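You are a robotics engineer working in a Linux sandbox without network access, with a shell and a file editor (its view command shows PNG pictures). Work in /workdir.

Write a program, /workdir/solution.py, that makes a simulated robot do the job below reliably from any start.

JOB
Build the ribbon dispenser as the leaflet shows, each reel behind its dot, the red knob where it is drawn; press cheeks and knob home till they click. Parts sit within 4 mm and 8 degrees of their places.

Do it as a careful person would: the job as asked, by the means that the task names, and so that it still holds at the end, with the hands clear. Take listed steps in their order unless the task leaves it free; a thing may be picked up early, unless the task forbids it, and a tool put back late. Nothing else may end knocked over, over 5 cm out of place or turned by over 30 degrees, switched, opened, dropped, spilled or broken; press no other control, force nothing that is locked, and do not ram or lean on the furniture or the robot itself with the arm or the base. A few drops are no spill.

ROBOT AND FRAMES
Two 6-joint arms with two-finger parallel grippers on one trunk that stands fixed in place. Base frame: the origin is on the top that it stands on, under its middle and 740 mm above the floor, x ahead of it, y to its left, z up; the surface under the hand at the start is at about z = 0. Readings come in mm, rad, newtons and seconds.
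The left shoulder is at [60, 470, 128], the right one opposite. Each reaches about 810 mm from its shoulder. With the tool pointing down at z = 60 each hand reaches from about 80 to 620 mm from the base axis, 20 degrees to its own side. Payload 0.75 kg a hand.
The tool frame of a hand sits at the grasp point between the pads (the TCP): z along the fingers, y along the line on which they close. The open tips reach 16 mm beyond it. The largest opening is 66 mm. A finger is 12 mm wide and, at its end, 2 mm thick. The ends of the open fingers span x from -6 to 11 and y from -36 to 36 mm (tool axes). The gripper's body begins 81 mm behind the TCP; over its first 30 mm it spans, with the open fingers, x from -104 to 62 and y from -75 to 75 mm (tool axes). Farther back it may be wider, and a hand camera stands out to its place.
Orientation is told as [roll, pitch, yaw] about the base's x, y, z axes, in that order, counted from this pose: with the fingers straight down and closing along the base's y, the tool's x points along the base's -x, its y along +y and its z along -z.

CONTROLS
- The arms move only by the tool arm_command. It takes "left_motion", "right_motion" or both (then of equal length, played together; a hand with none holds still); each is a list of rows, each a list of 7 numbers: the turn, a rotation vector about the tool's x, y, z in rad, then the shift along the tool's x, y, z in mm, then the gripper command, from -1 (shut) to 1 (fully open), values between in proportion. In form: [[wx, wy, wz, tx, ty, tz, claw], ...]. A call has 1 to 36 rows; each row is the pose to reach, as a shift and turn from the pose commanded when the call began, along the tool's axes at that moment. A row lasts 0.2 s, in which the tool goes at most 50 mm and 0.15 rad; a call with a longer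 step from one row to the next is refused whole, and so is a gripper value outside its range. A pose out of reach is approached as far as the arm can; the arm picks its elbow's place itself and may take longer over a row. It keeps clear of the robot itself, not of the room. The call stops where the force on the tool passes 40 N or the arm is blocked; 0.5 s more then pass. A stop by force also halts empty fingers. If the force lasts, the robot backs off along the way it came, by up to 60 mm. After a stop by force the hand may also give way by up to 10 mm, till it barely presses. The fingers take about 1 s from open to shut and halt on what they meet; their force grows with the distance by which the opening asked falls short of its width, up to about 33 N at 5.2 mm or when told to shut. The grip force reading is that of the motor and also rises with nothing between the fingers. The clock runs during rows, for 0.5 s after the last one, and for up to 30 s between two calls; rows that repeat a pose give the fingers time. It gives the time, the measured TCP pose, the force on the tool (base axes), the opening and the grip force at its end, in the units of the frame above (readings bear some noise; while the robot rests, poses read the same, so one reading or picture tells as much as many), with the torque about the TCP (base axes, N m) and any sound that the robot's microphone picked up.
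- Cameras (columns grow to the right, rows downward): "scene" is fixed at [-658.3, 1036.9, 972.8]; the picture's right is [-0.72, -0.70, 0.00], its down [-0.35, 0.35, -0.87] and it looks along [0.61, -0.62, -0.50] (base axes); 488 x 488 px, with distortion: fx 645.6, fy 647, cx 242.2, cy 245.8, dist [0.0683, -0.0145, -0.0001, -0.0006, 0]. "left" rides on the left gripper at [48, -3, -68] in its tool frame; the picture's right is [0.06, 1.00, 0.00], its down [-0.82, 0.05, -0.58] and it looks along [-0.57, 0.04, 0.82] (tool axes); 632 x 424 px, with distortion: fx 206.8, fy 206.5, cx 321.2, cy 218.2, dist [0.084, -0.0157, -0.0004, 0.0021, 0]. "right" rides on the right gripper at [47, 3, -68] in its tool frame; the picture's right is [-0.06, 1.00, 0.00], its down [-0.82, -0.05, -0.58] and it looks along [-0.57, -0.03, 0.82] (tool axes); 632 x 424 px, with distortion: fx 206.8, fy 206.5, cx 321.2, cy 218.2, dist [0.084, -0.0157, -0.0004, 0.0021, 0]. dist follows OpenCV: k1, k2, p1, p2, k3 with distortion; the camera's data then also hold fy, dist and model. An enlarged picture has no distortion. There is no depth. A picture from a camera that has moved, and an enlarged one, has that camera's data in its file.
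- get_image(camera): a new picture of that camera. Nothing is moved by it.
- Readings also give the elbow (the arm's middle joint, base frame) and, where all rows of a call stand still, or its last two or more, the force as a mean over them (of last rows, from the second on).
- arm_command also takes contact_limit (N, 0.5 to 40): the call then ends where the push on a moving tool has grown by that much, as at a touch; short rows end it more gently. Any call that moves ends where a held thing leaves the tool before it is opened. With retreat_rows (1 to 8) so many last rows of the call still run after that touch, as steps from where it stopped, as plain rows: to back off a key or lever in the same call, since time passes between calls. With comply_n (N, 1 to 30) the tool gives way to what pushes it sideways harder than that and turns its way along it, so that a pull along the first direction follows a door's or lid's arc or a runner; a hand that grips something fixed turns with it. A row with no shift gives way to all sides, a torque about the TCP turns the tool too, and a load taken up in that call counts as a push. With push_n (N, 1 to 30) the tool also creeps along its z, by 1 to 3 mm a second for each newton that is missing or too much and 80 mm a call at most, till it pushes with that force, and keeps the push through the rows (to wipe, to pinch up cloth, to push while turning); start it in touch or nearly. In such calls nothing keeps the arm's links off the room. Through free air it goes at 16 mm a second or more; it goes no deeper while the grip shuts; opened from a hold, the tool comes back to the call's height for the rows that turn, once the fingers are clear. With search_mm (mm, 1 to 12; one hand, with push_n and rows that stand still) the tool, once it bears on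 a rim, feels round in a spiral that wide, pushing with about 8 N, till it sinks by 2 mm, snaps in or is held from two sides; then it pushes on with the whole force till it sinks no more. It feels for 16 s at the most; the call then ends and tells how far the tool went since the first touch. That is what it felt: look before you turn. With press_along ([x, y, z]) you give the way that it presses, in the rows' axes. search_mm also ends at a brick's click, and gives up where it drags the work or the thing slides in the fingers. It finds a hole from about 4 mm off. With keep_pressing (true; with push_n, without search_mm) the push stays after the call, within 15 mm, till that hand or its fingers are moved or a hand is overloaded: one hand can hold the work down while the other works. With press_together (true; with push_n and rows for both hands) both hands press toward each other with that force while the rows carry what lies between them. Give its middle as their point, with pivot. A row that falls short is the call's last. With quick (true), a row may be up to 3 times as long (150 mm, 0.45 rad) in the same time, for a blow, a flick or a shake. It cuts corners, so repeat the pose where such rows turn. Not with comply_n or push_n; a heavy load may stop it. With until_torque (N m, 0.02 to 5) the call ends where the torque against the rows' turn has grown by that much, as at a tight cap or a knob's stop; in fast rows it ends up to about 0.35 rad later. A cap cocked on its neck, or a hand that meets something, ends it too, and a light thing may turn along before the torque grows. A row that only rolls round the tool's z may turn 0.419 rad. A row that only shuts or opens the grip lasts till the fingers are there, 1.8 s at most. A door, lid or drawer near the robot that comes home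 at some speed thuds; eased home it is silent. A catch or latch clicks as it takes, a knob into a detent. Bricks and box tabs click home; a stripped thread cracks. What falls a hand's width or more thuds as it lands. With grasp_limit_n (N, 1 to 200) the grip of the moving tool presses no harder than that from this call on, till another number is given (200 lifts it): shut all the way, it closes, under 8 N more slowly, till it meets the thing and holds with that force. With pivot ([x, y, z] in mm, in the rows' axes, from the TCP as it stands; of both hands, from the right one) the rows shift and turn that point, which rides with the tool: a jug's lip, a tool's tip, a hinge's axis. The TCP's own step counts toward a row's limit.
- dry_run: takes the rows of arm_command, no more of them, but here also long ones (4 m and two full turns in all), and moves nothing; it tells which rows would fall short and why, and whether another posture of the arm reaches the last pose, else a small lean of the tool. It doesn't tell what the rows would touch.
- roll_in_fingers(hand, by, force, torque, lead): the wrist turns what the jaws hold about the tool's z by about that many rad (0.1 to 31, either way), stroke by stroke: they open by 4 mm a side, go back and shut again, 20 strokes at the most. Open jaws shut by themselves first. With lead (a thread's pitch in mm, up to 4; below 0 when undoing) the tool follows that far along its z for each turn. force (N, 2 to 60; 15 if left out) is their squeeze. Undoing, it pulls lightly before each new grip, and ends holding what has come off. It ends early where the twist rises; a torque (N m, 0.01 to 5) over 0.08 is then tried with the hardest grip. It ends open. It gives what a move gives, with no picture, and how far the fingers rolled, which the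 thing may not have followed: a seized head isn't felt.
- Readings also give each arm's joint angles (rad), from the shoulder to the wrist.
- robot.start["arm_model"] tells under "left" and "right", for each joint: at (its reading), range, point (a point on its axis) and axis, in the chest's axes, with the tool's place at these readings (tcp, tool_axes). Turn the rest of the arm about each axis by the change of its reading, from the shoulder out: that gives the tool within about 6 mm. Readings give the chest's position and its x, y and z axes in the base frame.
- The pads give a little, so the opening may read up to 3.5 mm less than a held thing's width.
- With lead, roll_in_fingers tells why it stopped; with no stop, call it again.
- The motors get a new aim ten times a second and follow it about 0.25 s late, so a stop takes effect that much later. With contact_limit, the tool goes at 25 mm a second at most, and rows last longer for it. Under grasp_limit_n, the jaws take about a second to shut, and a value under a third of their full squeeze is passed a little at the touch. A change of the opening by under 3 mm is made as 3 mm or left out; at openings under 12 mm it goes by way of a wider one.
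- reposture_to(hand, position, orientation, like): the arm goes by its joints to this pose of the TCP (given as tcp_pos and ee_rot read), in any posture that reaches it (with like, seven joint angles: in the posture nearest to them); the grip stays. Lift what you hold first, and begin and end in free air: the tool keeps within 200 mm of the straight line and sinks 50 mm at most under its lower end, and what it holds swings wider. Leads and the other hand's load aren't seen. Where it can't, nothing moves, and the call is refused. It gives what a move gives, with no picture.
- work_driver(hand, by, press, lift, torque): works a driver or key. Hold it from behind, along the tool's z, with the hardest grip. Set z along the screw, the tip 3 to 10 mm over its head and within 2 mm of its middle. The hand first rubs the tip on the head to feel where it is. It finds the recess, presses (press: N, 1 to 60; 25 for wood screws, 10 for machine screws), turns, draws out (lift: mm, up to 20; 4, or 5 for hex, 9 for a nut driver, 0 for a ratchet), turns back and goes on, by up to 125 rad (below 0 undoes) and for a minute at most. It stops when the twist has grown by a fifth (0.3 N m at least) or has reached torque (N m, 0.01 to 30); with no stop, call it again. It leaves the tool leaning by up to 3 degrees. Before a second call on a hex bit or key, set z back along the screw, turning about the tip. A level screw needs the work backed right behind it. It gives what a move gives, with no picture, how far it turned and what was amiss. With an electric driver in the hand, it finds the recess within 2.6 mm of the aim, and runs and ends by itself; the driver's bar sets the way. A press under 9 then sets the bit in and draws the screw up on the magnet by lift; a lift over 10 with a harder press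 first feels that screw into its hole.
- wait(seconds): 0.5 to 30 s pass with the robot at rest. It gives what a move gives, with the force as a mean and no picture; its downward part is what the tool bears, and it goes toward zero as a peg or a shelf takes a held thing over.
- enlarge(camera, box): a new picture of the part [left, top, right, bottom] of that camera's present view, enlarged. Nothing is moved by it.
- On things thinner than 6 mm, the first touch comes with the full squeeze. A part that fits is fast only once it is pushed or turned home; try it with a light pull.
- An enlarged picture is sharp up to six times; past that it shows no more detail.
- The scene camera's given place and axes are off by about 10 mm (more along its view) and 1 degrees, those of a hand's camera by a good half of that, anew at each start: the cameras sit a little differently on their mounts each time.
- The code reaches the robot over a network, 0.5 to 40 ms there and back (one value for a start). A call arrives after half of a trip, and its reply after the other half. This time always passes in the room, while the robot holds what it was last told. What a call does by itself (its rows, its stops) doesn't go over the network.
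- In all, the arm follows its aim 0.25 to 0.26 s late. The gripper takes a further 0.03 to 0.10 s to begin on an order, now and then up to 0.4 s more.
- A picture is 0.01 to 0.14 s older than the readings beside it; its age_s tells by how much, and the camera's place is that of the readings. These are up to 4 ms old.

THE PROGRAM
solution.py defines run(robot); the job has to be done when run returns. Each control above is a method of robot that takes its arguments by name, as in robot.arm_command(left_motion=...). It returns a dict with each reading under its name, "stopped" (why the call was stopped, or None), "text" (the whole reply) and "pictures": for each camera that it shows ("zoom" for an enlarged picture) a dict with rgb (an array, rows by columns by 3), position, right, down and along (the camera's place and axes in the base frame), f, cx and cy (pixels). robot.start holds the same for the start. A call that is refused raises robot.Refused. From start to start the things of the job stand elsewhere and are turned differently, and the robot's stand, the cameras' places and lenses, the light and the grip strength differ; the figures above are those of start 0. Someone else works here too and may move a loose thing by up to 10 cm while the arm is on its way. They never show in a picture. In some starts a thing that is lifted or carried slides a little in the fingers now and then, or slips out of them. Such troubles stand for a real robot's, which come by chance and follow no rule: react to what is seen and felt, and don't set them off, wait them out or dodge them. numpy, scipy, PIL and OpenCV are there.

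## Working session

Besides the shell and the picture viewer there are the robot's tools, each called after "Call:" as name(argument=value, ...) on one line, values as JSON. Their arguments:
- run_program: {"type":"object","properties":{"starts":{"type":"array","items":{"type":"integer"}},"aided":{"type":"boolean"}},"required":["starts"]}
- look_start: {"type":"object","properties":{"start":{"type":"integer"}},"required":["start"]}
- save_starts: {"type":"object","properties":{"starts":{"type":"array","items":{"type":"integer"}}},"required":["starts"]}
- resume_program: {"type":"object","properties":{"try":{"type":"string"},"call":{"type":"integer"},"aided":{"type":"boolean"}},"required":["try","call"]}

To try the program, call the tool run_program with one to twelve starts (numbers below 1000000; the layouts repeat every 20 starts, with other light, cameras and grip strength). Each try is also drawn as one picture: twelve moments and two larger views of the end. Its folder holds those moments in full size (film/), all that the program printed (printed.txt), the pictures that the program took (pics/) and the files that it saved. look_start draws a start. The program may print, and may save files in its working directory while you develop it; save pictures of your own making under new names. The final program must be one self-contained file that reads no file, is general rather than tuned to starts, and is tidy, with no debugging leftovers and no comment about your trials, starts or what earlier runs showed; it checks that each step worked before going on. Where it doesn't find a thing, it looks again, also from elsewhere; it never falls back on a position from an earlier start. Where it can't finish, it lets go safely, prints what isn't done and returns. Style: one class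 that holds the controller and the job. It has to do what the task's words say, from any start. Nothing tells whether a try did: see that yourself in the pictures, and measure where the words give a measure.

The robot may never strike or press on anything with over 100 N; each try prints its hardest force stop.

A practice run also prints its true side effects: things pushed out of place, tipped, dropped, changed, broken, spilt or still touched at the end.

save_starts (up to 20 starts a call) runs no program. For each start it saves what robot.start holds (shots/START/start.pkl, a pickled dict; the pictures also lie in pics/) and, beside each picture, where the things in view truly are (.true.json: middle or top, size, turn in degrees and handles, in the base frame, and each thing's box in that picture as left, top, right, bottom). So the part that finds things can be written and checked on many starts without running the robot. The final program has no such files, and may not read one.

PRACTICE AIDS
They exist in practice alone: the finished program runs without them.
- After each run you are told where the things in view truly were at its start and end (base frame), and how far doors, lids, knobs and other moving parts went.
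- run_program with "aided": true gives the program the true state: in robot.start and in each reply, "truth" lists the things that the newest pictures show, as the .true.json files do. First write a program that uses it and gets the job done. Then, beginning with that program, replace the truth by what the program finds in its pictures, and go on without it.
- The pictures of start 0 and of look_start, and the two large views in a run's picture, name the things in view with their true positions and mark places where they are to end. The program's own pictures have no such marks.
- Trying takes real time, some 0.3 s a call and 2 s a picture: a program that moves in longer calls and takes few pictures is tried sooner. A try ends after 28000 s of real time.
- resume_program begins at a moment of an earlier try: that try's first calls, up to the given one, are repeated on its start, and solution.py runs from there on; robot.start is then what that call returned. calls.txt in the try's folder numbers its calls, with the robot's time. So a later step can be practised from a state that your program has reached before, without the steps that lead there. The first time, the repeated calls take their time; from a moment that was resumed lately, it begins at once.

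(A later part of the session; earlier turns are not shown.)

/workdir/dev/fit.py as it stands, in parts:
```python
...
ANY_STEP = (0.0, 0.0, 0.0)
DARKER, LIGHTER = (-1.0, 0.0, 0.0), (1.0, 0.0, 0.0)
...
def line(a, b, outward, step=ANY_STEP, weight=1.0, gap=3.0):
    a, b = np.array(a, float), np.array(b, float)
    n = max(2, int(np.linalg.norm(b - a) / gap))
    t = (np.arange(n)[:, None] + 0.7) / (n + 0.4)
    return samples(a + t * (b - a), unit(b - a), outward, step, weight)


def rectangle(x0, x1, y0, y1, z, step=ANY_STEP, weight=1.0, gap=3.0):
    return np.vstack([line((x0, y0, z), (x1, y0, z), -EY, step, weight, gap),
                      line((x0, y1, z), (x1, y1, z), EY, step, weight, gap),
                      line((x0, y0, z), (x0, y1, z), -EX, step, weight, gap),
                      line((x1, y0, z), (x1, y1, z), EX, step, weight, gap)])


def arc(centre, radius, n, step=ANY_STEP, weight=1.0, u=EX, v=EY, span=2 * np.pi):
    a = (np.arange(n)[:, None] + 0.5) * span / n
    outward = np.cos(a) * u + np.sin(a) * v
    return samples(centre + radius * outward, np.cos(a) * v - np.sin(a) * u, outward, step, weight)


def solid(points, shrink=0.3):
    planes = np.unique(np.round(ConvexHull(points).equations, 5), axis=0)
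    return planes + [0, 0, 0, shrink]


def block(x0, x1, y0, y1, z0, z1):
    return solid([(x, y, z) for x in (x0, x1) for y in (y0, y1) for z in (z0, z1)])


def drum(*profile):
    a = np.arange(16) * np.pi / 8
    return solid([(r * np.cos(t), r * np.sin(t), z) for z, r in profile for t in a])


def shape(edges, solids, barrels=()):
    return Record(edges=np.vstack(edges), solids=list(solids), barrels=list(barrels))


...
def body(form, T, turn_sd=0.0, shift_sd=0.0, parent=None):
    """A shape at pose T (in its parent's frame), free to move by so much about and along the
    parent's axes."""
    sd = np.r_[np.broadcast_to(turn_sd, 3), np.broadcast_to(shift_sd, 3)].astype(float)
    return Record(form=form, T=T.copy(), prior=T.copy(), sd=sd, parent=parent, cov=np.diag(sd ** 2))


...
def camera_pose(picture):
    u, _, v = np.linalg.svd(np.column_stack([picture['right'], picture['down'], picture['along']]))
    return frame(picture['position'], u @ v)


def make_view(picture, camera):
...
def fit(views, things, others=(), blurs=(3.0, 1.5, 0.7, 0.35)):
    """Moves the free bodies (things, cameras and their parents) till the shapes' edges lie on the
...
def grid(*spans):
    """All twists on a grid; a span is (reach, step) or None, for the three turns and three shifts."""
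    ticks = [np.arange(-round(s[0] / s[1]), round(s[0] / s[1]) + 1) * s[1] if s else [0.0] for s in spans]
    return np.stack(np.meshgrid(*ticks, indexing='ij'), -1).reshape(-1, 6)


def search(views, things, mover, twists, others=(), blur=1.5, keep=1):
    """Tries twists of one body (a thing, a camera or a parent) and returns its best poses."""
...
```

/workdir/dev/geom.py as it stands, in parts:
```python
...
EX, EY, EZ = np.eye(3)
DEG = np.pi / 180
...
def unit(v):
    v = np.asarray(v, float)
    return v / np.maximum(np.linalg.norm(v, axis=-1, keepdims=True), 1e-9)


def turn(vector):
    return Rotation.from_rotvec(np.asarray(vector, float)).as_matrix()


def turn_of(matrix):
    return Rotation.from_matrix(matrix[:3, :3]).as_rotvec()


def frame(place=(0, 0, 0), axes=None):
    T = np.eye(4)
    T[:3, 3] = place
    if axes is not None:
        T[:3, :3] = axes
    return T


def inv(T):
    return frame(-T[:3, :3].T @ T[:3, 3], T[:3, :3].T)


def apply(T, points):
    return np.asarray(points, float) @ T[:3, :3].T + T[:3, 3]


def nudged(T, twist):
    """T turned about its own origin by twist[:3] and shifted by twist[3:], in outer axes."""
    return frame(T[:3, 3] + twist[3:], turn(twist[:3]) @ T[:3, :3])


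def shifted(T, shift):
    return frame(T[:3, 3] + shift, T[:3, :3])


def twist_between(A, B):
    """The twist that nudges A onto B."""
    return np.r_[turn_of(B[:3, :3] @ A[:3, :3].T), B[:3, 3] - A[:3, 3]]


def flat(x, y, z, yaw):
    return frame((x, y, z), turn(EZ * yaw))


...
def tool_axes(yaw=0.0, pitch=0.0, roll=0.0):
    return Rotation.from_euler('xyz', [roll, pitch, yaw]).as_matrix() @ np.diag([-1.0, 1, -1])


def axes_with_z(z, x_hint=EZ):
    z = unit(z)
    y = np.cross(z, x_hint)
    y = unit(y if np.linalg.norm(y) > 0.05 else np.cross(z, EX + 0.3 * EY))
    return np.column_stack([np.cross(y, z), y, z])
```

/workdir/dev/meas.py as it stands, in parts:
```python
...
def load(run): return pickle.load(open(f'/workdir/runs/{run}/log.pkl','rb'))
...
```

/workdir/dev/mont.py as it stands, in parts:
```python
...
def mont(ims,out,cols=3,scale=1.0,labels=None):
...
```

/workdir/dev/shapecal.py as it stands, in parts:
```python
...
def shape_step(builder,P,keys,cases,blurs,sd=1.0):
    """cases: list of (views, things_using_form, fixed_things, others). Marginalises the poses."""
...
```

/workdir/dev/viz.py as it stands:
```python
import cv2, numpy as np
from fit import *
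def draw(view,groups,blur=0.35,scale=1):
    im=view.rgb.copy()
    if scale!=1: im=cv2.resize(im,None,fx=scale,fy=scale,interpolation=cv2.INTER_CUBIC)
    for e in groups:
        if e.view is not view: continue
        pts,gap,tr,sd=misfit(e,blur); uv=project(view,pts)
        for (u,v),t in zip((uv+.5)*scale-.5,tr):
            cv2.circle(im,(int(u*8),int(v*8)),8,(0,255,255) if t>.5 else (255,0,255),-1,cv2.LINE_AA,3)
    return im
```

```bash
cd /workdir; grep -o "'text': '[^']*'" runs/006_start0/printed.txt | head -3;  grep -o "\"text\": \"[^']*'" runs/006_start0/printed.txt | head -3; head -c 500 runs/006_start0/printed.txt; echo; ls runs/006_start0/film
cat > dev/shapes.py <<'EOF'
from fit import *
#<<
def base_shape():
    edges = [rectangle(-120, 120, -48.5, 48.5, 20.2, (-1, -1, 0), gap=4)]
    solids = [block(-120, 120, -48.5, 48.5, 0, 20.2)]
    for side in (-1, 1):
        edges.append(rectangle(side * 102 - 5.4, side * 102 + 5.4, -21.8, 28.8, 20.2, LIGHTER, gap=2.6))
        y0, y1 = sorted((3.5 + side * 20.6, 3.5 + side * 26.9))
        edges.append(rectangle(-77.9, 77.9, y0, y1, 28, weight=0.4, gap=4.4))
        solids.append(block(-77.9, 77.9, y0, y1, 20, 28))
    for k, step in enumerate([(-0.5, -1, 0), (-1, 0, -1), (0, 1, 1), (0, 0, 1)]):
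        x = (k - 1.5) * 42
        edges.append(arc(np.array([x, -36.3, 20.2]), 7.5, 20, step, 1.5))
        for side in (-1, 1):
            x0, x1 = sorted((x + side * 12.3, x + side * 15.1))
            edges += [line((x0, -13.5, 28), (x0, 20.5, 28), -EX, DARKER, 0.3, 4.4),
                      line((x1, -13.5, 28), (x1, 20.5, 28), EX, DARKER, 0.3, 4.4)]
            solids.append(block(x0, x1, -17, 24, 20, 28))
    return shape(edges, solids)


def finger_shape():
    """One finger in tool axes, its pad at y = 0."""
    back, front, outer = np.array([-1.2, 0, 16]), np.array([8.7, 0, 16]), np.array([8.7, 1.5, 16])
    edges = [line(back, front, EZ, LIGHTER, 2, 1.1), line(back, (-14.2, 3.5, -20.8), -EX, LIGHTER, 1, 1.5),
             line(outer, (14.4, 13.3, -11.6), EX + EY, LIGHTER, 1, 1.1)]
    wedge = [(x, y, 17) for x in (-2, 9.7) for y in (-0.3, 2.5)] + [(-28, 4, -60), (26, 0, -60), (-28, 35, -60), (26, 37, -60)]
    knuckle = [(x, y, z) for x in (0, 28) for y in (1, 26) for z in (-36, -70)]
    return shape(edges, [solid(wedge, 0), solid(knuckle, 0)])
EOF
cat > dev/t8.py <<'EOF'
import sys; sys.path.insert(0,'/workdir/dev')
from shapes import *; import pickle
from viz import *; from mont import mont
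from t2 import dots
FS=finger_shape(); form=base_shape()
def fingers(w,parent=None):
    return [body(FS,np.diag([1,s,1,1.])@frame((0,w/2,0)),parent=parent) for s in(1,-1)]
def chain(m,q):
    T=frame((0,0,128)); ax=[];pt=[]
    for a,p,q0,qi in zip(m['axis'],m['point'],m['at'],q):
        a=unit(a);p=np.array(p)
        ax.append(T[:3,:3]@a);pt.append(apply(T,p))
        R=turn(a*(qi-q0)); T=T@frame(p-R@p,R)
    return T@frame(m['tcp'],np.array(m['tool_axes']).T),np.array(ax),np.array(pt)
def readpose(r,h): return frame(r[h+'_tcp_pos'],tool_axes(*r[h+'_ee_rot'][::-1]))
def mount_of(L,h):
    vs=[];Fs=[];cam=None
    for l in L:
        if l['tag']==f'fing:{h}:z':
            if cam is None: cam=body(None,inv(readpose(l['read'],h))@camera_pose(l['pic']),.6*DEG,6)
            v=make_view(l['pic'],cam);F=fingers(l['read'][h+'_width'])
            if not vs: cam.T=search([v],F,cam,grid(None,None,None,(14,1.5),(12,1.5),(16,2)),blur=1.5)[0]
            for f in F: f.form=Record(edges=FS.edges,solids=[],barrels=[])
            fit([v],F,blurs=(2,1,.5,.25)); vs.append(v); tw=twist_between(cam.prior,cam.T)
            print(h,np.round(tw[:3]/DEG,2),np.round(tw[3:],1),F[0].match,F[1].match)
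            if len(vs)==1: M=cam.T.copy()
    return M
if __name__=='__main__':
  for run,s,TB in(('006_start0',0,flat(252,-36,0,-88*DEG)),('006_start15',15,flat(229,-47,0,76*DEG))):
    L=pickle.load(open(f'runs/{run}/log.pkl','rb')); AM=pickle.load(open(f'shots/{s}/start.pkl','rb'))['arm_model']
    D={}
    for h in('left','right'):
        M=mount_of(L,h); D[h]=[]
        for i,l in enumerate(L):
            if l['tag'] not in(f'fk:{h}:z',f'bl:{h}:z'): continue
            r=l['read']; Tt=readpose(r,h)
            hand=body(None,Tt,5*DEG,10); cam=body(None,M,parent=hand); v=make_view(l['pic'],cam); B=body(form,TB); F=fingers(r[h+'_width'],hand)
            tw=grid((8*DEG,1*DEG),(8*DEG,1*DEG),(6*DEG,2*DEG),None,None,None); tw[:,3:]=np.cross(tw[:,:3],Tt[:3,:3]@[0,0,60])
            best=None
            for T in search([v],[B],hand,tw,F,blur=4,keep=4):
                hand.T=T; fit([v],[B],F,blurs=(4,2.5,1.5,.7,.35))
                if best is None or B.match>best[0]: best=(B.match,hand.T,hand.cov)
            q=np.array(r[h+'_joint angles']); Tm,ax,pt=chain(AM[h],q)
            tw=twist_between(Tt,best[1])
            if best[0]>.8: D[h].append(dict(T=Tt,tw=tw,cov=best[2],ax=ax,pt=pt,q=q,tag=l['tag'],i=i))
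            if s==0: print(i,l['tag'][:2],round(best[0],2),np.round(q[[0,1,3,4,5,6]],2),np.round(tw[:3]/DEG,2),np.round(tw[3:],1))
    pickle.dump(D,open(f'dev/fk{s}c.pkl','wb')); print(s,[len(D[h]) for h in D])
EOF
python3 dev/t8.py
```

```text
'text': 'every row is in reach'
'text': 'every row is in reach'
'text': 'left hand would fall short: row 14, 15, 16, 17, 18, 19, 20, 21 (row 14: the arm is stretched; short by 8.0 mm and 0.105 rad; no clear posture reaches the last pose from here; it does with the tool turned by [-0.524, -0.035, -0.052] rad about the base axes)'
{'stopped': None, 'text': 'every row is in reach', 'every row is in reach': '', 'truth': [{'name': 'dispenser base', 'centre': [252.0, -36.0, 14.0], 'size': [240.0, 97.0, 28.0], 'yaw': -88.0, 'tilt': 0, 'foot_top_z': [0.0, 28.0]}, {'name': 'satin reel', 'centre': [421.0, -168.0, 36.0], 'size': [56.0, 56.0, 22.0], 'yaw': -180.0, 'tilt': 90, 'foot_top_z': [7.0, 65.0]}, {'name': 'satin reel', 'centre': [421.0, -56.0, 36.0], 'size': [56.0, 56.0, 22.0], 'yaw': -180.0, 'tilt': 90, 'foot_top_z': [7.0, 
00_0s.png
01_13s.png
02_31s.png
03_42s.png
04_62s.png
05_73s.png
06_98s.png
07_111s.png
08_132s.png
09_149s.png
10_177s.png
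11_193s.png
left [0.11 0.14 0.18] [ -9.2 -11.  -21.9] 0.23076923076923078 0.36065573770491804
left [-0.16 -0.05  0.2 ] [ -9.1 -10.3  -2.9] 0.08196721311475409 0.14754098360655737
2 fk 1.0 [0.91 0.44 1.03 0.35 1.59 0.56] [ 0.52 -1.11 -0.04] [ -2.7  11.4 -19. ]
3 fk 0.95 [1.16 0.48 1.19 0.14 1.47 1.66] [ 0.55 -0.05 -0.06] [-13.5  12.5 -14.7]
4 fk 0.98 [ 1.26  0.49  0.85 -0.08  1.88  0.89] [ 1.58 -0.37  0.42] [  4.5  13.9 -13.5]
5 fk 0.97 [ 1.34  0.65  0.71 -0.1   1.62  1.21] [ 0.56 -0.72  0.29] [  0.7  14.2 -17.2]
6 fk 1.0 [1.02 0.35 1.37 0.1  1.31 0.16] [ 0.4  -0.73 -0.08] [ 10.1   9.5 -17.6]
7 fk 0.99 [ 0.94  0.23  1.52  0.49  1.22 -0.64] [-0.28 -1.32  0.3 ] [  9.6  -4.1 -18.9]
8 fk 0.98 [ 1.27  0.58  1.11 -0.22  1.24 -0.56] [-0.49 -0.43  0.01] [20.6 -5.7 -9.3]
9 bl 0.98 [ 1.28  0.61  1.08 -0.22  1.25 -0.56] [-0.5  -0.42 -0.01] [20.5 -5.7 -9.7]
10 bl 0.97 [ 1.27  0.58  1.1  -0.23  1.25 -0.55] [-0.55 -0.47 -0.04] [20.7 -5.3 -8.9]
11 bl 0.98 [ 1.27  0.61  1.08 -0.22  1.25 -0.56] [-0.54 -0.41  0.04] [20.4 -5.6 -9.5]
12 bl 0.98 [ 1.28  0.6   1.1  -0.23  1.25 -0.55] [-0.59 -0.49 -0.05] [20.6 -5.5 -9.5]
13 bl 0.99 [ 1.28  0.6   1.09 -0.23  1.25 -0.55] [-0.55 -0.47 -0.  ] [20.8 -5.5 -9.4]
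14 bl 0.98 [ 1.27  0.6   1.1  -0.23  1.25 -0.57] [-0.56 -0.48 -0.03] [20.7 -5.6 -9.3]
15 fk 0.98 [ 0.87  0.76  0.48  0.26  2.   -1.12] [-0.6  -0.79  0.19] [  9.9  -7.5 -17.6]
16 fk 0.98 [ 0.9   0.04  1.79  0.37  1.08 -0.63] [-0.13 -1.23  0.36] [ 12.5  -2.8 -17.4]
17 fk 0.94 [ 1.25  0.23  1.45 -0.04  1.18  2.17] [ 0.47  0.39 -0.08] [-13.2   3.5 -18.4]
18 fk 0.83 [ 1.33  0.54  0.94 -0.06  1.45  1.87] [ 0.6  -0.03  0.17] [ -9.7   9.1 -18.1]
19 fk 1.0 [ 1.14  0.14  1.68 -0.01  0.9  -0.02] [-0.   -1.2   0.36] [ 16.1   1.9 -14.3]
20 fk 0.86 [ 1.28  0.59  1.03 -0.16  1.38  2.26] [0.58 0.32 0.07] [-12.6   5.6 -18.4]
21 fk 0.96 [ 1.27  0.48  1.3  -0.25  1.38  0.84] [ 0.88 -0.81  0.41] [  8.4  16.  -12.5]
22 bl 0.96 [ 1.28  0.48  1.3  -0.26  1.38  0.83] [ 0.89 -0.86  0.46] [  8.8  16.4 -12.5]
23 bl 0.97 [ 1.27  0.44  1.32 -0.25  1.38  0.84] [ 0.77 -0.66  0.3 ] [  8.4  16.5 -12.4]
24 bl 0.97 [ 1.27  0.47  1.3  -0.25  1.38  0.83] [ 0.77 -0.73  0.32] [  8.6  16.1 -12.4]
25 bl 0.97 [ 1.28  0.46  1.32 -0.26  1.38  0.84] [ 1.   -0.78  0.49] [  8.5  16.  -12.3]
26 bl 0.97 [ 1.28  0.47  1.3  -0.26  1.39  0.84] [ 0.95 -0.73  0.39] [  8.5  16.1 -12.6]
27 bl 0.97 [ 1.28  0.46  1.32 -0.26  1.38  0.83] [ 0.94 -0.77  0.43] [  8.5  15.8 -12.4]
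right [ 0.26  0.13 -0.65] [-12.7  -7.9  -2.8] 0.023809523809523808 0.5254237288135594
right [ 0.29  0.19 -0.22] [-16.3  -5.3  16. ] 0.29310344827586204 0.48333333333333334
30 fk 0.79 [ 1.03  0.36  1.3   0.25  1.4  -0.43] [-6.09 -0.27  0.88] [ -1.8  21.1 -10.4]
31 fk 0.99 [1.04 0.59 0.88 0.11 1.61 1.42] [-5.67 -1.2  -0.49] [-1.8  1.  -8.3]
32 fk 0.87 [ 1.02 -0.18  1.87 -0.03  1.14 -0.3 ] [-5.1  -0.45 -0.01] [  2.6 -19.9 -13.1]
33 fk 0.97 [ 1.25  0.13  1.67 -0.24  1.1  -1.27] [-4.77 -2.08 -0.4 ] [ 20.3 -21.4  -5.4]
34 fk 0.96 [ 1.27  0.7   0.78 -0.21  1.69 -0.31] [-4.5  -2.41 -1.66] [  3.  -22.8  -3.4]
35 fk 0.92 [ 0.88  0.82  0.45  0.2   2.06 -0.7 ] [-7.91  0.97 -0.94] [ -6.2 -25.4 -12.7]
36 fk 0.92 [ 0.88  0.85  0.4   0.22  2.04 -0.74] [-6.15 -0.46 -1.14] [ -3.9 -24.5  -6.3]
37 bl 0.69 [ 0.91  0.82  0.44  0.4   1.96 -1.27] [-8.68  0.98 -0.25] [  1.3  13.2 -25.3]
38 bl 0.96 [ 0.92  0.87  0.42  0.41  2.01 -1.28] [-5.02 -2.06 -0.08] [  6.8 -24.1  -5.1]
39 bl 0.97 [ 0.92  0.83  0.5   0.39  1.97 -1.3 ] [-3.96 -2.78  0.06] [ 10.5 -19.9  -2.3]
40 bl 0.97 [ 0.93  0.79  0.53  0.38  1.96 -1.31] [-6.31 -1.03 -0.03] [  7.5 -23.9 -10.8]
41 bl 0.98 [ 0.93  0.82  0.51  0.39  1.96 -1.3 ] [-4.88 -2.11 -0.01] [  8.6 -22.4  -3.2]
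42 bl 0.96 [ 0.93  0.78  0.54  0.38  1.95 -1.3 ] [-6.34 -0.95 -0.08] [  7.1 -23.6 -10.2]
43 fk 0.98 [ 1.29  0.16  1.74 -0.12  1.11  0.26] [-4.7  -2.27  0.19] [  2.2 -18.5  -9.3]
44 fk 0.84 [0.9  0.01 1.59 0.18 1.49 0.35] [-6.   -0.13  0.34] [ -5.8 -10.1  -6.7]
45 fk 0.96 [ 0.9   0.4   1.12  0.14  1.84 -1.34] [-6.01 -0.78 -0.24] [  8.3 -24.   -2.9]
46 fk 0.89 [ 1.32  0.23  1.61 -0.32  0.95  0.54] [-4.   -2.35 -0.34] [  2.6 -13.3 -14.4]
47 fk 0.78 [ 1.29  0.44  1.32 -0.15  1.35 -0.39] [-4.52 -2.35 -0.31] [ 6.3 18.  -4.9]
48 fk 0.97 [ 1.16 -0.18  1.96 -0.02  1.06 -0.33] [-4.92 -1.06  0.33] [  5.6 -21.8 -13.7]
49 fk 0.95 [ 0.6   0.09  1.86  0.66  1.23 -1.54] [-4.75  2.1   3.45] [ -5.6 -17.8 -15.4]
50 bl 0.95 [ 0.58  0.09  1.86  0.66  1.23 -1.54] [-4.71  2.17  3.42] [ -5.6 -17.8 -15.6]
51 bl 0.96 [ 0.6   0.11  1.84  0.66  1.24 -1.53] [-4.87  2.07  3.42] [ -5.6 -18.  -15.4]
52 bl 0.96 [ 0.58  0.12  1.84  0.66  1.24 -1.53] [-4.8   2.14  3.45] [ -5.8 -17.9 -15.5]
53 bl 0.96 [ 0.6   0.09  1.86  0.66  1.23 -1.55] [-4.81  2.12  3.45] [ -5.4 -18.  -15.3]
54 bl 0.96 [ 0.6   0.11  1.84  0.66  1.24 -1.55] [-4.83  2.08  3.39] [ -5.4 -18.2 -15.5]
55 bl 0.95 [ 0.6   0.09  1.86  0.67  1.24 -1.53] [-4.88  2.1   3.48] [ -5.4 -18.  -15.3]
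0 [26, 23]
left [ 0.08 -0.11  0.2 ] [-12.5  -9.3  -1.4] 0.02857142857142857 0.2786885245901639
left [-0.16  0.14  0.01] [-9.8 -3.3 -5.5] 0.22950819672131148 0.5901639344262295
right [ 0.03 -0.05  0.64] [-15.1  -9.7  -5.6] 0.32432432432432434 0.18032786885245902
right [-0.27  0.26  0.82] [-18.2  -5.9  -6.7] 0.45901639344262296 0.32786885245901637
15 [26, 26]
```

```bash
cd /workdir; python3 - <<'EOF'
s=open('dev/t8.py').read()
s=s.replace("""            if not vs: cam.T=search([v],F,cam,grid(None,None,None,(14,1.5),(12,1.5),(16,2)),blur=1.5)[0]
            for f in F: f.form=Record(edges=FS.edges,solids=[],barrels=[])
""","""            for f in F: f.form=Record(edges=FS.edges,solids=[],barrels=[])
            if not vs: cam.T=search([v],F,cam,grid(None,None,None,(14,1.5),(12,1.5),(16,2)),blur=1.5)[0]
""").replace("if s==0: print(i","if 0: print(i")
open('dev/t8.py','w').write(s)
EOF
python3 dev/t8.py; cat > dev/t9.py <<'EOF'
import sys; sys.path.insert(0,'/workdir/dev')
from shapes import *; import pickle
np.set_printoptions(precision=2,suppress=True,linewidth=200)
idx=[0,1,3,4,5,6]
def feats(d,mode):
    p=d['T'][:3,3];R=d['T'][:3,:3];ax=d['ax'][idx];pt=d['pt'][idx]
    J=np.hstack([ax,np.cross(ax,p-pt)]).T
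    cols=[J*DEG]; sd=[np.full(6,3.)]
    if 'g' in mode:
        com=[(pt[1]+pt[2])/2,(pt[2]+pt[4])/2,pt[5]+R[:,2]*10]; m=[.7,.7,1.]
        tau=np.zeros(6)
        for j in range(6):
            for k,(c,mm) in enumerate(zip(com,m)):
                if j<=[1,3,5][k]: tau[j]+=ax[j]@np.cross(c-pt[j],-EZ*9.81*mm)/1000
        cols.append((J*tau)[:,1:5]*DEG); sd.append(np.array([.3,.3,2,2]))
    if 'm' in mode:
        Z=np.zeros((3,3)); cols.append(np.block([[R*DEG,Z],[Z,R]])); sd.append(np.array([.4,.4,.4,1,1,1]))
    if 'w' in mode:
        cols.append(np.block([[np.eye(3)*DEG,np.zeros((3,3))],[np.cross(np.eye(3),p-[240,-40,0]).T*DEG,np.eye(3)]])); sd.append(np.array([.3,.3,.5,1,1,1]))
    return np.hstack(cols),np.concatenate(sd)
for s in(0,15):
    D=pickle.load(open(f'dev/fk{s}c.pkl','rb'))
    for h in D:
        dd=[d for d in D[h] if d['q'][5]<1.9 and d['tag'].startswith('fk')]
        for mode in('','mw','gmw'):
            W=np.diag([1/(.1*DEG)]*3+[1/.5]*3)
            A=np.vstack([W@feats(d,mode)[0] for d in dd]); b=np.concatenate([W@d['tw'] for d in dd]); sd=feats(dd[0],mode)[1]
            x=np.linalg.solve(A.T@A+np.diag(1/sd**2),A.T@b)
            r=np.array([d['tw']-feats(d,mode)[0]@x for d in dd])*[57,57,57,1,1,1]
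            print(s,h,mode,len(dd),'rms',r.std(0),'x',x)
EOF
python3 dev/t9.py
```

```text
left [-0.65 -0.22  0.17] [-6.1  5.  -5.3] 0.9836065573770492 1.0
left [-0.62 -0.11  0.11] [-6.4  5.  -5.1] 1.0 1.0
right [0.22 0.09 0.14] [-0.6 -0.7  0.7] 1.0 1.0
right [0.16 0.15 0.15] [-0.8 -0.8  1. ] 1.0 1.0
0 [26, 26]
left [ 0.09 -0.12 -0.25] [-3.  -1.6  7.7] 1.0 0.9803921568627451
left [ 0.17 -0.03 -0.29] [-2.9 -1.5  7. ] 1.0 0.9830508474576272
right [0.4  0.18 0.09] [ 5.4  0.9 -1.7] 1.0 1.0
right [0.33 0.29 0.01] [ 5.6  0.7 -2.5] 1.0 1.0
15 [26, 26]
0 left  13 rms [0.12 0.23 0.09 0.88 0.26 0.22] x [ 0.18 -0.11 -0.02 -0.14 -0.04  0.17]
0 left mw 13 rms [0.04 0.15 0.07 0.65 0.2  0.18] x [ 0.12 -0.25 -0.14 -0.11  0.09 -0.41  0.01  0.13  0.02 -0.34 -0.18  0.93  0.08  0.02  0.56 -0.28  0.08 -1.06]
0 left gmw 13 rms [0.04 0.14 0.07 0.67 0.18 0.19] x [ 0.1  -0.41  0.   -0.08  0.13 -0.38  0.01 -0.01  0.26 -0.01  0.02  0.12  0.02 -0.37 -0.19  1.16  0.02 -0.03  0.52 -0.04 -0.56 -0.64]
0 right  12 rms [0.32 0.27 0.14 1.13 2.2  1.91] x [-0.05  1.68 -1.75 -3.71  4.15 -0.26]
0 right mw 12 rms [0.09 0.09 0.07 0.56 0.3  0.46] x [-0.14  0.14 -0.04 -3.6   3.75  1.18 -0.1  -0.07  0.03 -0.03 -0.26  1.11 -0.39 -0.13  1.63  2.76  4.52 -1.47]
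0 right gmw 12 rms [0.1  0.08 0.07 0.58 0.32 0.31] x [-0.11  0.49 -0.75 -3.64  3.75  1.17 -0.03  0.14  0.01  0.14 -0.11 -0.1   0.03 -0.04 -0.23  1.47 -0.42 -0.08  1.58  2.42  3.78 -1.01]
15 left  13 rms [0.24 0.21 0.1  1.08 0.93 1.01] x [-0.2  -0.94  1.67  2.52 -2.87  2.07]
15 left mw 13 rms [0.14 0.21 0.11 0.68 0.49 0.37] x [-0.28  0.07  0.73  2.64 -2.75  1.57 -0.01 -0.13 -0.03  0.11 -0.32 -1.89 -0.09 -0.07  0.4  -1.27  3.1   1.53]
15 left gmw 13 rms [0.13 0.21 0.11 0.65 0.46 0.4 ] x [-0.28  0.17  0.66  2.63 -2.73  1.55 -0.01  0.02 -0.12 -0.38  0.   -0.13 -0.03  0.09 -0.36 -2.28 -0.05 -0.07  0.42 -1.34  3.28  1.16]
15 right  12 rms [0.16 0.21 0.06 0.83 0.58 0.67] x [-0.13  0.24 -0.38 -0.61  1.01  1.3 ]
15 right mw 12 rms [0.07 0.13 0.05 0.38 0.24 0.27] x [ 0.03 -0.06  0.03 -0.76  0.88  1.91  0.16  0.09  0.02 -0.16  0.36  0.12  0.13  0.25  0.52  0.78  1.21  0.18]
15 right gmw 12 rms [0.06 0.12 0.05 0.41 0.26 0.25] x [ 0.03  0.14  0.14 -0.78  0.88  1.91 -0.02 -0.05 -0.08  0.16  0.15  0.07  0.02 -0.16  0.38  0.18  0.09  0.27  0.51  0.56  0.68  0.07]
```

```bash
cd /workdir; cat > dev/kin.py <<'EOF'
from geom import *
#<<
# ---------------------------------------------------------------- arm kinematics

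JOINTS = [0, 1, 3, 4, 5, 6]


def arm_chain(model, chest):
    axes = unit(np.array(model['axis'])[JOINTS]) @ chest[:3, :3].T
    u, _, v = np.linalg.svd(np.array(model['tool_axes']).T)
    return Record(axes=axes, points=apply(chest, np.array(model['point'])[JOINTS]),
                  at=np.array(model['at'])[JOINTS], limits=np.array(model['range'])[JOINTS],
                  tool=chest @ frame(model['tcp'], u @ v))


def forward(chain, q):
    """The tool's pose at joint angles q, and its twist for a turn of each joint."""
    T, axes, points = np.eye(4), [], []
    turns = Rotation.from_rotvec(chain.axes * (q - chain.at)[:, None]).as_matrix()
    for R, axis, point in zip(turns, chain.axes, chain.points):
        axes.append(T[:3, :3] @ axis)
        points.append(apply(T, point))
        T = T @ frame(point - R @ point, R)
    T = T @ chain.tool
    return T, np.hstack([axes, np.cross(axes, T[:3, 3] - np.array(points))]).T


def joints_for(chain, T, q):
    """The joint angles nearest to q for a tool pose, and by how far (mm) they miss it."""
    scale = np.array([200.0, 200, 200, 1, 1, 1])
    for _ in range(25):
        here, J = forward(chain, q)
        miss, J = twist_between(here, T) * scale, J * scale[:, None]
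        if np.linalg.norm(miss) < 0.02:
            break
        step = np.linalg.solve(J.T @ J + 25 * np.eye(6), J.T @ miss)
        q = np.clip(q + step * min(1.0, 0.4 / np.abs(step).max()), *chain.limits.T)
    return q, float(np.linalg.norm(miss))
EOF
cat > dev/build.py <<'EOF'
import sys,re
out=[]
for f in sys.argv[1:]:
    s=open('/workdir/dev/'+f+'.py').read()
    if '#<<\n' in s: s=s.split('#<<\n',1)[1]
    out.append(s.strip('\n'))
open('/workdir/solution.py','w').write('\n\n\n'.join(out)+'\n')
EOF
cat > dev/e1.py <<'EOF'
#<<
import pickle
np.set_printoptions(precision=2,suppress=True,linewidth=200)
def run(robot):
    st=robot.start; out=open('out.txt','w')
    chest=frame(st['chest position'],np.array(st['chest axes']).T)
    def rd(r,h): return frame(r[h+'_tcp_pos'],tool_axes(*r[h+'_ee_rot'][::-1]))
    for h,sg in (('left',1),):
        ch=arm_chain(st['arm_model'][h],chest); S=Record(cmd=rd(st,h),q=np.array(st[h+'_joint angles'])[JOINTS],r=st)
        def play(Ts):
            rows=[[*map(float,turn_of(inv(S.cmd)@T)),*map(float,(inv(S.cmd)@T)[:3,3]),1.0] for T in Ts]
            S.r=robot.arm_command(**{h+'_motion':rows}); S.cmd=Ts[-1]; S.read=rd(S.r,h)
            S.q=joints_for(ch,S.read,np.array(S.r[h+'_joint angles'])[JOINTS])[0]
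        def go(T,n=12):
            tw=twist_between(S.cmd,T); play([nudged(S.cmd,tw*min(k/n,1)) for k in range(1,n+2)])
        F=lambda q:forward(ch,q)[0]
        for P in ([230,120*sg,90],[230,-40*sg,90],[450,150*sg,130],[230,330*sg,100]):
            T=frame(P,tool_axes(0,-10*DEG)); go(T); q0=joints_for(ch,T,S.q)[0]; print(h,P,'q',q0,file=out)
            s=np.array([1,-1,-1,1,1,1.]); e=[]
            for a in(1,-1,1,-1):
                play([F(q0+a*s*k*.01) for k in(1,2,3,4,4,4,3,2,1,0,0)]); e.append((S.q-q0)*s*1000)
                f=np.r_[S.r[h+'_moment'],np.array(S.r[h+'_ft_force'])/1000]; print('  e mrad',e[-1],'tau',forward(ch,q0)[1].T@f,file=out)
            d=(e[0]+e[2]-e[1]-e[3])/4/1000; print('  d',d*1000,'bias',np.mean(e,0)*s,file=out)
            play([S.cmd]*15); print('  after 3s',(S.q-q0)*s*1000,file=out)
            for per,A in ((1,2.5),(2,2),(2,2),(3,1.7)):
                go(shifted(T,np.random.uniform(-10,10,3)),2); go(T,2); a=twist_between(T,S.read)[3:]
                n=24//per; play([F(q0+s*d*A*(-1)**k*(1-k/n)) for k in range(n) for _ in range(per)]+[T])
                print('  degauss',per,a,'->',twist_between(T,S.read)*[57,57,57,1,1,1],(S.q-q0)*1000,file=out)
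EOF
python3 dev/build.py geom kin e1
```

```text
(no output)
```

Call:
run_program(starts=[0,15])

```text
start 0: the program ran to its end; ended at 162 s after 72 calls; force stops 0; side effects: none; picture: runs/007_start0/film.png
truly, at the start (base frame, mm): dispenser base middle [252.0, -36.0, 14.0], turned -88.0 degrees; satin reel middle [421.0, -168.0, 36.0], turned -180.0 degrees; satin reel middle [421.0, -56.0, 36.0], turned -180.0 degrees; satin reel middle [421.0, -224.0, 36.0], turned -180.0 degrees; satin reel middle [421.0, -112.0, 36.0], turned -180.0 degrees; dispenser rod middle [395.0, 183.0, 27.0], turned 0.0 degrees; end cheek middle [474.0, 162.0, 39.0], turned -90.0 degrees; end cheek middle [474.0, 87.0, 39.0], turned -90.0 degrees; rod knob middle [483.0, 317.0, 19.0], turned 104.0 degrees; reel rack middle [420.0, -140.0, 8.0], turned -90.0 degrees; parts board middle [441.0, 182.0, 14.0], turned -90.0 degrees; dispenser leaflet middle [635.0, -18.0, 133.0], turned -90.0 degrees
truly, at the end (base frame, mm): dispenser base middle [252.0, -36.0, 14.0], turned -88.0 degrees; satin reel middle [421.0, -168.0, 36.0], turned -180.0 degrees; satin reel middle [421.0, -56.0, 36.0], turned -180.0 degrees; satin reel middle [421.0, -224.0, 36.0], turned -180.0 degrees; satin reel middle [421.0, -112.0, 36.0], turned -180.0 degrees; dispenser rod middle [395.0, 183.0, 27.0], turned 0.0 degrees; end cheek middle [474.0, 162.0, 39.0], turned -90.0 degrees; end cheek middle [474.0, 87.0, 39.0], turned -90.0 degrees; rod knob middle [483.0, 317.0, 19.0], turned 104.0 degrees; reel rack middle [420.0, -140.0, 8.0], turned -90.0 degrees; parts board middle [441.0, 182.0, 14.0], turned -90.0 degrees; dispenser leaflet middle [635.0, -18.0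, 133.0], turned -90.0 degrees

start 15: the program ran to its end; ended at 190 s after 72 calls; force stops 0; side effects: none; picture: runs/007_start15/film.png
truly, at the start (base frame, mm): dispenser base middle [229.0, -47.0, 14.0], turned 76.0 degrees; satin reel middle [421.0, -168.0, 36.0], turned -180.0 degrees; satin reel middle [421.0, -56.0, 36.0], turned -180.0 degrees; satin reel middle [421.0, -224.0, 36.0], turned -180.0 degrees; satin reel middle [421.0, -112.0, 36.0], turned -180.0 degrees; dispenser rod middle [384.0, 191.0, 27.0], turned 0.0 degrees; end cheek middle [463.0, 170.0, 39.0], turned -90.0 degrees; end cheek middle [463.0, 95.0, 39.0], turned -90.0 degrees; rod knob middle [465.0, 321.0, 19.0], turned 32.0 degrees; reel rack middle [420.0, -140.0, 8.0], turned -90.0 degrees; parts board middle [430.0, 190.0, 14.0], turned -90.0 degrees; dispenser leaflet middle [623.0, 4.0, 133.0], turned -87.0 degrees; teal t-shirt middle [330.0, 573.0, 36.0], its own corners (two of the hem, then the upper outer ends) [[335.0, 494.0, 5.0], [327.0, 566.0, 5.0], [429.0, 622.0, 5.0], [254.0, 518.0, 5.0]], the middle of its top edge [353.0, 657.0, 9.0], 20% lying open; washing tub middle [340.0, 570.0, 35.0], turned 0.0 degrees
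truly, at the end (base frame, mm): dispenser base middle [188.0, 39.0, 14.0], turned 76.0 degrees; satin reel middle [421.0, -168.0, 36.0], turned -180.0 degrees; satin reel middle [421.0, -56.0, 36.0], turned -180.0 degrees; satin reel middle [421.0, -224.0, 36.0], turned -180.0 degrees; satin reel middle [421.0, -112.0, 36.0], turned -180.0 degrees; dispenser rod middle [384.0, 191.0, 27.0], turned 0.0 degrees; end cheek middle [463.0, 170.0, 39.0], turned -90.0 degrees; end cheek middle [463.0, 95.0, 39.0], turned -90.0 degrees; rod knob middle [465.0, 321.0, 19.0], turned 32.0 degrees; reel rack middle [420.0, -140.0, 8.0], turned -90.0 degrees; parts board middle [430.0, 190.0, 14.0], turned -90.0 degrees; teal t-shirt middle [330.0, 573.0, 36.0], its own corners (two of the hem, then the upper outer ends) [[335.0, 494.0, 5.0], [327.0, 566.0, 5.0], [429.0, 622.0, 5.0], [254.0, 518.0, 5.0]], the middle of its top edge [353.0, 657.0, 9.0], 20% lying open; washing tub middle [340.0, 570.0, 35.0], turned 0.0 degrees; dispenser leaflet middle [623.0, 4.0, 133.0], turned -87.0 degrees
```

```bash
cd /workdir; cat runs/007_start0/out.txt; grep -E " d |left" runs/007_start15/out.txt
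```

```text
left [230, 120, 90] q [ 1.2   0.15  1.86 -0.18  1.07  1.28]
  e mrad [ 6.2   9.11  2.93 -6.4  -2.97 10.08] tau [ 0.   -0.56 -0.45  0.03 -0.02  0.03]
  e mrad [ -1.92 -15.32  -9.47 -11.45  -3.59  -1.1 ] tau [-0.11  1.01  0.55 -0.08 -0.08 -0.07]
  e mrad [ 4.67  7.42  6.65 -4.62  1.67  4.46] tau [ 0.22 -0.11  0.14  0.16  0.18  0.02]
  e mrad [ -0.54 -15.56  -8.05 -12.    -0.27   0.32] tau [-0.2   0.42  0.14 -0.16 -0.12 -0.08]
  d [ 3.34 11.85  6.77  3.11  0.64  3.83] bias [ 2.1   3.59  1.99 -8.62 -1.29  3.44]
  after 3s [  0.88 -14.43  -6.49 -13.33   0.3    2.93]
  degauss 1 [ 2.5 -0.3  1.1] -> [ 0.22 -0.31 -0.19  0.5   0.   -0.7 ] [ 2.07  2.46 -0.11 -7.4  -0.33  2.04]
  degauss 2 [ 2.8 -0.2 -1. ] -> [ 0.28 -0.31 -0.12  0.4  -0.2  -1.4 ] [ 2.73  4.55 -0.43 -7.99 -0.83  4.26]
  degauss 2 [-1.8  1.9 -0.1] -> [ 0.39 -0.2   0.07  0.6   0.8  -1.5 ] [ 0.78  3.87  0.64 -6.52  1.46  4.64]
  degauss 3 [ 1.5 -1.7 -3.5] -> [ 0.28 -0.08  0.05 -0.2   1.2  -1.3 ] [ 1.02  0.84  3.84 -3.73 -0.03  3.57]
left [230, -40, 90] q [ 1.31  0.66  1.05 -0.17  1.39  1.34]
  e mrad [-11.62  -2.77  21.48  22.12  46.73  37.16] tau [-3.33  2.87  3.11  0.14  1.13  0.55]
  e mrad [24.37 -6.25 30.28 20.76 33.69 25.7 ] tau [ 0.01  1.57  0.23  0.2  -0.61  0.03]
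  e mrad [24.3  -5.45 29.28 22.13 31.89 26.45] tau [-0.21  1.43  0.34  0.23 -0.4   0.05]
  e mrad [24.37 -6.63 29.73 18.82 32.07 24.16] tau [-0.25  1.34 -0.13  0.04 -0.77 -0.  ]
  d [-9.01  1.17 -2.31  1.17  3.21  3.44] bias [ 15.36   5.27 -27.69  20.96  36.1   28.37]
  after 3s [25.27 -5.61 28.23 22.17 30.39 24.61]
  degauss 1 [-14.9  -7.1   4. ] -> [ -0.51   0.88   0.43 -13.7   -4.9    3.4 ] [ 21.13   0.54 -14.09  16.55  12.82  24.71]
  degauss 2 [-16.1  -5.6   4.4] -> [ -0.79   1.11  -0.24 -16.1   -6.4    4.3 ] [ 24.13  -0.99 -14.78  22.     9.77  15.58]
  degauss 2 [-17.   -5.7   4.7] -> [ -0.68   1.06   0.   -14.4   -4.8    4.  ] [20.9  -3.83 -8.67 20.45  8.37 17.09]
  degauss 3 [-14.2 -10.3   5.7] -> [ -0.78   1.46  -0.36 -14.6  -12.3    6.7 ] [ 21.79  25.94 -71.45  28.83  39.88   6.05]
left [450, 150, 130] q [ 0.73  0.44  1.29 -0.12  1.29  0.76]
  e mrad [ 548.37 -195.85  217.05  -18.17   93.92  522.57] tau [ 1.71  1.43  0.49  0.69 -0.25  0.01]
  e mrad [ 536.13 -189.49  215.14  -19.9    90.45  521.99] tau [ 1.11  0.04 -0.89  0.4  -0.72  0.04]
  e mrad [ 538.57 -184.82  212.42  -23.8    87.62  525.77] tau [ 0.81 -0.14 -0.48  0.28 -0.33 -0.02]
  e mrad [ 538.89 -185.74  214.19  -26.26   89.71  525.42] tau [ 0.37  0.31 -0.38  0.16 -0.49  0.  ]
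  d [ 2.98 -1.36  0.04  1.05  0.35  0.23] bias [ 540.49  188.97 -214.7   -22.03   90.42  523.94]
  after 3s [ 538.48 -184.04  212.54  -25.95   88.74  524.94]
  degauss 1 [-204.5 -179.2  -22.4] -> [  -1.74    0.89   -0.29 -204.8  -180.6   -22.6 ] [ 536.31  164.7  -201.79  -23.61   89.59  530.  ]
  degauss 2 [-204.  -184.6  -24.7] -> [  -1.86    0.36    0.71 -203.5  -186.5   -27.2 ] [ 540.84  191.14 -231.54  -33.49   91.87  553.35]
  degauss 2 [-205.2 -187.9  -34. ] -> [  -0.57    1.      0.42 -207.4  -185.8   -34.1 ] [ 545.83  207.15 -238.12  -28.71  106.98  550.17]
  degauss 3 [-206.4 -188.6  -36.1] -> [  -0.62    1.11    0.3  -208.7  -186.2   -35.3 ] [ 547.54  207.23 -234.43  -26.57  102.76  550.08]
left [230, 330, 100] q [ 0.8  -0.45  2.46 -0.15  1.02  0.87]
  e mrad [ 535.52 -966.71 1174.8    -8.41  264.83  500.34] tau [ 0.18  0.22 -0.27  0.14 -0.38 -0.  ]
  e mrad [ 534.58 -967.39 1169.85  -12.34  272.03  497.41] tau [-0.04  0.24  0.66 -0.05  0.24 -0.05]
  e mrad [ 535.51 -966.48 1168.97  -11.97  270.26  498.22] tau [ 0.11  0.07 -0.05  0.08 -0.05  0.01]
  e mrad [ 535.32 -964.83 1167.66  -13.41  267.38  499.34] tau [ 0.08  0.11  0.2  -0.03  0.06 -0.05]
  d [ 0.28 -0.24  1.56  1.34 -1.08  0.45] bias [  535.23   966.35 -1170.32   -11.53   268.63   498.83]
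  after 3s [ 534.94 -964.12 1169.94  -11.56  267.02  500.96]
  degauss 1 [ -23.7 -343.    -4.8] -> [  -1.68    0.6    -0.4   -23.7  -344.3    -3.  ] [  535.82   961.7  -1177.83   -11.37   268.27   501.15]
  degauss 2 [ -23.2 -342.6    1.2] -> [  -2.02    0.6    -0.46  -23.3  -343.7     3.8 ] [  534.16   950.38 -1181.94    -9.31   277.37   496.62]
  degauss 2 [ -24.2 -343.1    2.1] -> [  -2.14    0.6    -0.25  -23.5  -344.8     3.7 ] [  535.     953.21 -1186.27    -9.18   277.63   501.13]
  degauss 3 [ -19.4 -350.3    5.2] -> [  -2.36    0.49   -0.63  -19.   -351.4     5.3 ] [  529.49   975.81 -1229.33    -8.61   291.78   486.49]
left [230, 120, 90] q [ 1.2   0.15  1.86 -0.18  1.07  1.29]
  d [4.48 8.5  9.44 3.   3.66 2.9 ] bias [ 0.83  4.62  0.28 -9.69  2.98  3.83]
left [230, -40, 90] q [ 1.31  0.66  1.05 -0.17  1.39  1.34]
  d [ 0.    1.86 -3.45 -0.07 -3.83  0.51] bias [ 25.79   0.05 -29.8   12.81  33.62  24.69]
left [450, 150, 130] q [ 0.73  0.44  1.29 -0.12  1.29  0.76]
  d [ 3.26 12.36  7.13  3.07  2.67  3.76] bias [17.8  -6.34 -8.78 39.03 15.4  15.84]
left [230, 330, 100] q [ 0.8  -0.45  2.46 -0.15  1.02  0.87]
  d [2.55 4.75 6.18 1.47 1.09 1.48] bias [ 59.02 -20.52  -7.45  35.62  13.25  50.6 ]
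```

```bash
cd /workdir; sed -i 's/^for s in(0,15):/for s in((0,15) if __name__=="__main__" else ()):/' dev/t9.py; cat > dev/t10.py <<'EOF'
import sys; sys.path.insert(0,'/workdir/dev')
from shapecal import *; from t8 import *; from t9 import feats
def cheek(w,t,hs,ht,rh,hz):
    E=[]
    for s in(-1,1):
        x=s*t*EX
        a=arc(x+hs*EZ,1,23,u=EY,v=EZ,span=np.pi); a[:,1]*=w; a[:,2]=hs+(a[:,2]-hs)*(ht-hs)
        E+=[a,arc(x+hz*EZ,rh,14,u=EY,v=EZ)]
        for k in(-1,1): E.append(line(x+k*w*EY+10*EZ,x+k*w*EY+33*EZ,k*EY+s*EX,gap=2.05))
    a=np.linspace(0,np.pi,9)
    return shape(E,[solid([(s*t,y,z) for s in(-1,1) for y,z in [(w,0),(-w,0)]+list(zip(w*np.cos(a),hs+(ht-hs)*np.sin(a)))])])
def reel(R,h,ft,rr,rb):
    E=[arc(EZ*s*z,r,n) for s in(-1,1) for z,r,n in((h,R,48),(h-ft,R,48),(h,rb,18))]
    return shape(E,[drum((-h,rr),(h,rr)),drum((-h,R),(-h+ft,R)),drum((h,R),(h-ft,R))],[(-8,8,rr,ANY_STEP,1)])
def knob(R,h,hc,rt):
    return shape([arc(EZ*0,R,28),arc(EZ*hc,R,28),arc(EZ*h,rt,24)],[drum((0,R),(hc,R),(h,rt))],[(1,14.1,R,ANY_STEP,1)])
def rod(r,R,hl,hc,rc,tl,rt):
    n=248-hl
    return shape([arc(EZ*0,R,28),arc(-EZ*(hl-hc),R,28),arc(-EZ*hl,rc,24),arc(EZ*n,rt,10),arc(EZ*(n-tl),r,12)],[drum((0,R),(hc-hl,R),(-hl,rc)),drum((0,r),(n-tl,r),(n,rt))],[(-14.1,-1,R,ANY_STEP,1),(2,221,r,ANY_STEP,.5)])
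cases={k:[] for k in('cheek','reel','knob','rod')}
for run,s in(('006_start0',0),('006_start15',15)):
    L=pickle.load(open(f'runs/{run}/log.pkl','rb')); AM=pickle.load(open(f'shots/{s}/start.pkl','rb'))['arm_model']; D=pickle.load(open(f'dev/fk{s}c.pkl','rb'))
    X={};M={}
    for h in D:
        dd=[d for d in D[h] if d['q'][5]<1.9]; W=np.diag([1/(.1*DEG)]*3+[1/.5]*3)
        A=np.vstack([W@feats(d,'mw')[0] for d in dd]); b=np.concatenate([W@d['tw'] for d in dd]); sd=feats(dd[0],'mw')[1]
        X[h]=np.linalg.solve(A.T@A+np.diag(1/sd**2),A.T@b); M[h]=mount_of(L,h)
    V={k:[] for k in cases}
    for l in L:
        t=l['tag'].split(':')
        if t[0] in cases and len(t)==3:
            h=t[1];r=l['read'];Tt=readpose(r,h);Tm,ax,pt=chain(AM[h],np.array(r[h+'_joint angles']))
            hand=body(None,nudged(Tt,feats(dict(T=Tt,ax=ax,pt=pt),'mw')[0]@X[h]),.3*DEG,1.)
            V[t[0]].append((make_view(l['pic'],body(None,M[h],parent=hand)),fingers(r[h+'_width'],hand)))
    tr=L[-1]['truth']; st=__import__('json').load(open(f'shots/{s}/pics/000_left.true.json'))['things']+__import__('json').load(open(f'shots/{s}/pics/000_right.true.json'))['things']
    pos=lambda n:sorted({tuple(t['centre']) for t in st if t['name']==n})
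    TH={'cheek':[body(None,flat(p[0],p[1],8,-90*DEG),[1*DEG,1*DEG,3*DEG],[5,5,.5]) for p in pos('end cheek')],
        'reel':[body(None,frame(p,axes_with_z(EY)),[2*DEG,0,2*DEG],[5,5,1]) for p in pos('satin reel')],
        'knob':[body(None,frame((*pos('rod knob')[0][:2],8)),0,[5,5,.5])],
        'rod':[body(None,frame(np.array(pos('dispenser rod')[0])+[0,106,0],axes_with_z(-EY)),[.5*DEG,0,1*DEG],[5,5,1])]}
    for k in cases: cases[k].append(([v for v,f in V[k]],TH[k],[],[]))
PS=dict(cheek=dict(w=25,t=5,hs=37,ht=62,rh=5.5,hz=42),reel=dict(R=28,h=11,ft=1.6,rr=26,rb=8),knob=dict(R=12,h=21,hc=16,rt=8.5),rod=dict(r=4.5,R=11,hl=18,hc=2,rc=9,tl=4,rt=2.5))
ims=[]
for k,f in(('cheek',cheek),('reel',reel),('knob',knob),('rod',rod)):
    P=PS[k]
    for c in cases[k]:
        for t in c[1]: t.form=f(**P)
        for t in c[1]: t.T=search(c[0],[t],t,grid(None,None,None,(6,1),(6,1),None),c[1])[0]
    for it in range(10):
        import io,contextlib
        with contextlib.redirect_stdout(io.StringIO() if it<9 else sys.stdout): P=shape_step(f,P,list(P),cases[k],(1.2,.6) if it<5 else (.5,.25),2)
    for c in cases[k]: print([np.round(t.T[:3,3],1) for t in c[1]])
    c=cases[k][1]; g=fit(c[0],c[1],blurs=(.3,)); ims+=[draw(v,g) for v in c[0][:{'cheek':2,'reel':2,'knob':2,'rod':3}[k]]]
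mont(ims,'pics/m.png',3)
EOF
python3 dev/t10.py | grep -v -E "^(left|right)"
```

```text
match 0.858 {'w': 24.79, 't': 4.85, 'hs': 38.57, 'ht': 60.39, 'rh': 5.35, 'hz': 39.42}
[array([473.1,  86.8,   8.2]), array([472.4, 163.2,   8.7])]
[array([462.7,  93.6,   7.5]), array([462.6, 168.7,   7.6])]
match 0.953 {'R': 27.94, 'h': 11.06, 'ft': 1.65, 'rr': 25.5, 'rb': 8.63}
[array([ 422.2, -223.3,   36.2]), array([ 421.8, -167.4,   36.4]), array([ 421.4, -111.4,   36.1]), array([421. , -55.4,  36.1])]
[array([ 421.5, -222.8,   35.9]), array([ 421.4, -166.8,   35.9]), array([ 421.3, -110.8,   35.8]), array([421.1, -54.8,  35.8])]
match 0.961 {'R': 11.89, 'h': 20.43, 'hc': 16.15, 'rt': 9.02}
[array([479.8, 318.4,   8.6])]
[array([464.5, 320.1,   7.4])]
match 0.916 {'r': 4.96, 'R': 10.94, 'hl': 19.49, 'hc': 1.96, 'rc': 8.93, 'tl': 2.48, 'rt': 0.59}
[array([392.8, 288. ,  27.8])]
[array([383.5, 294.8,  26.1])]
```

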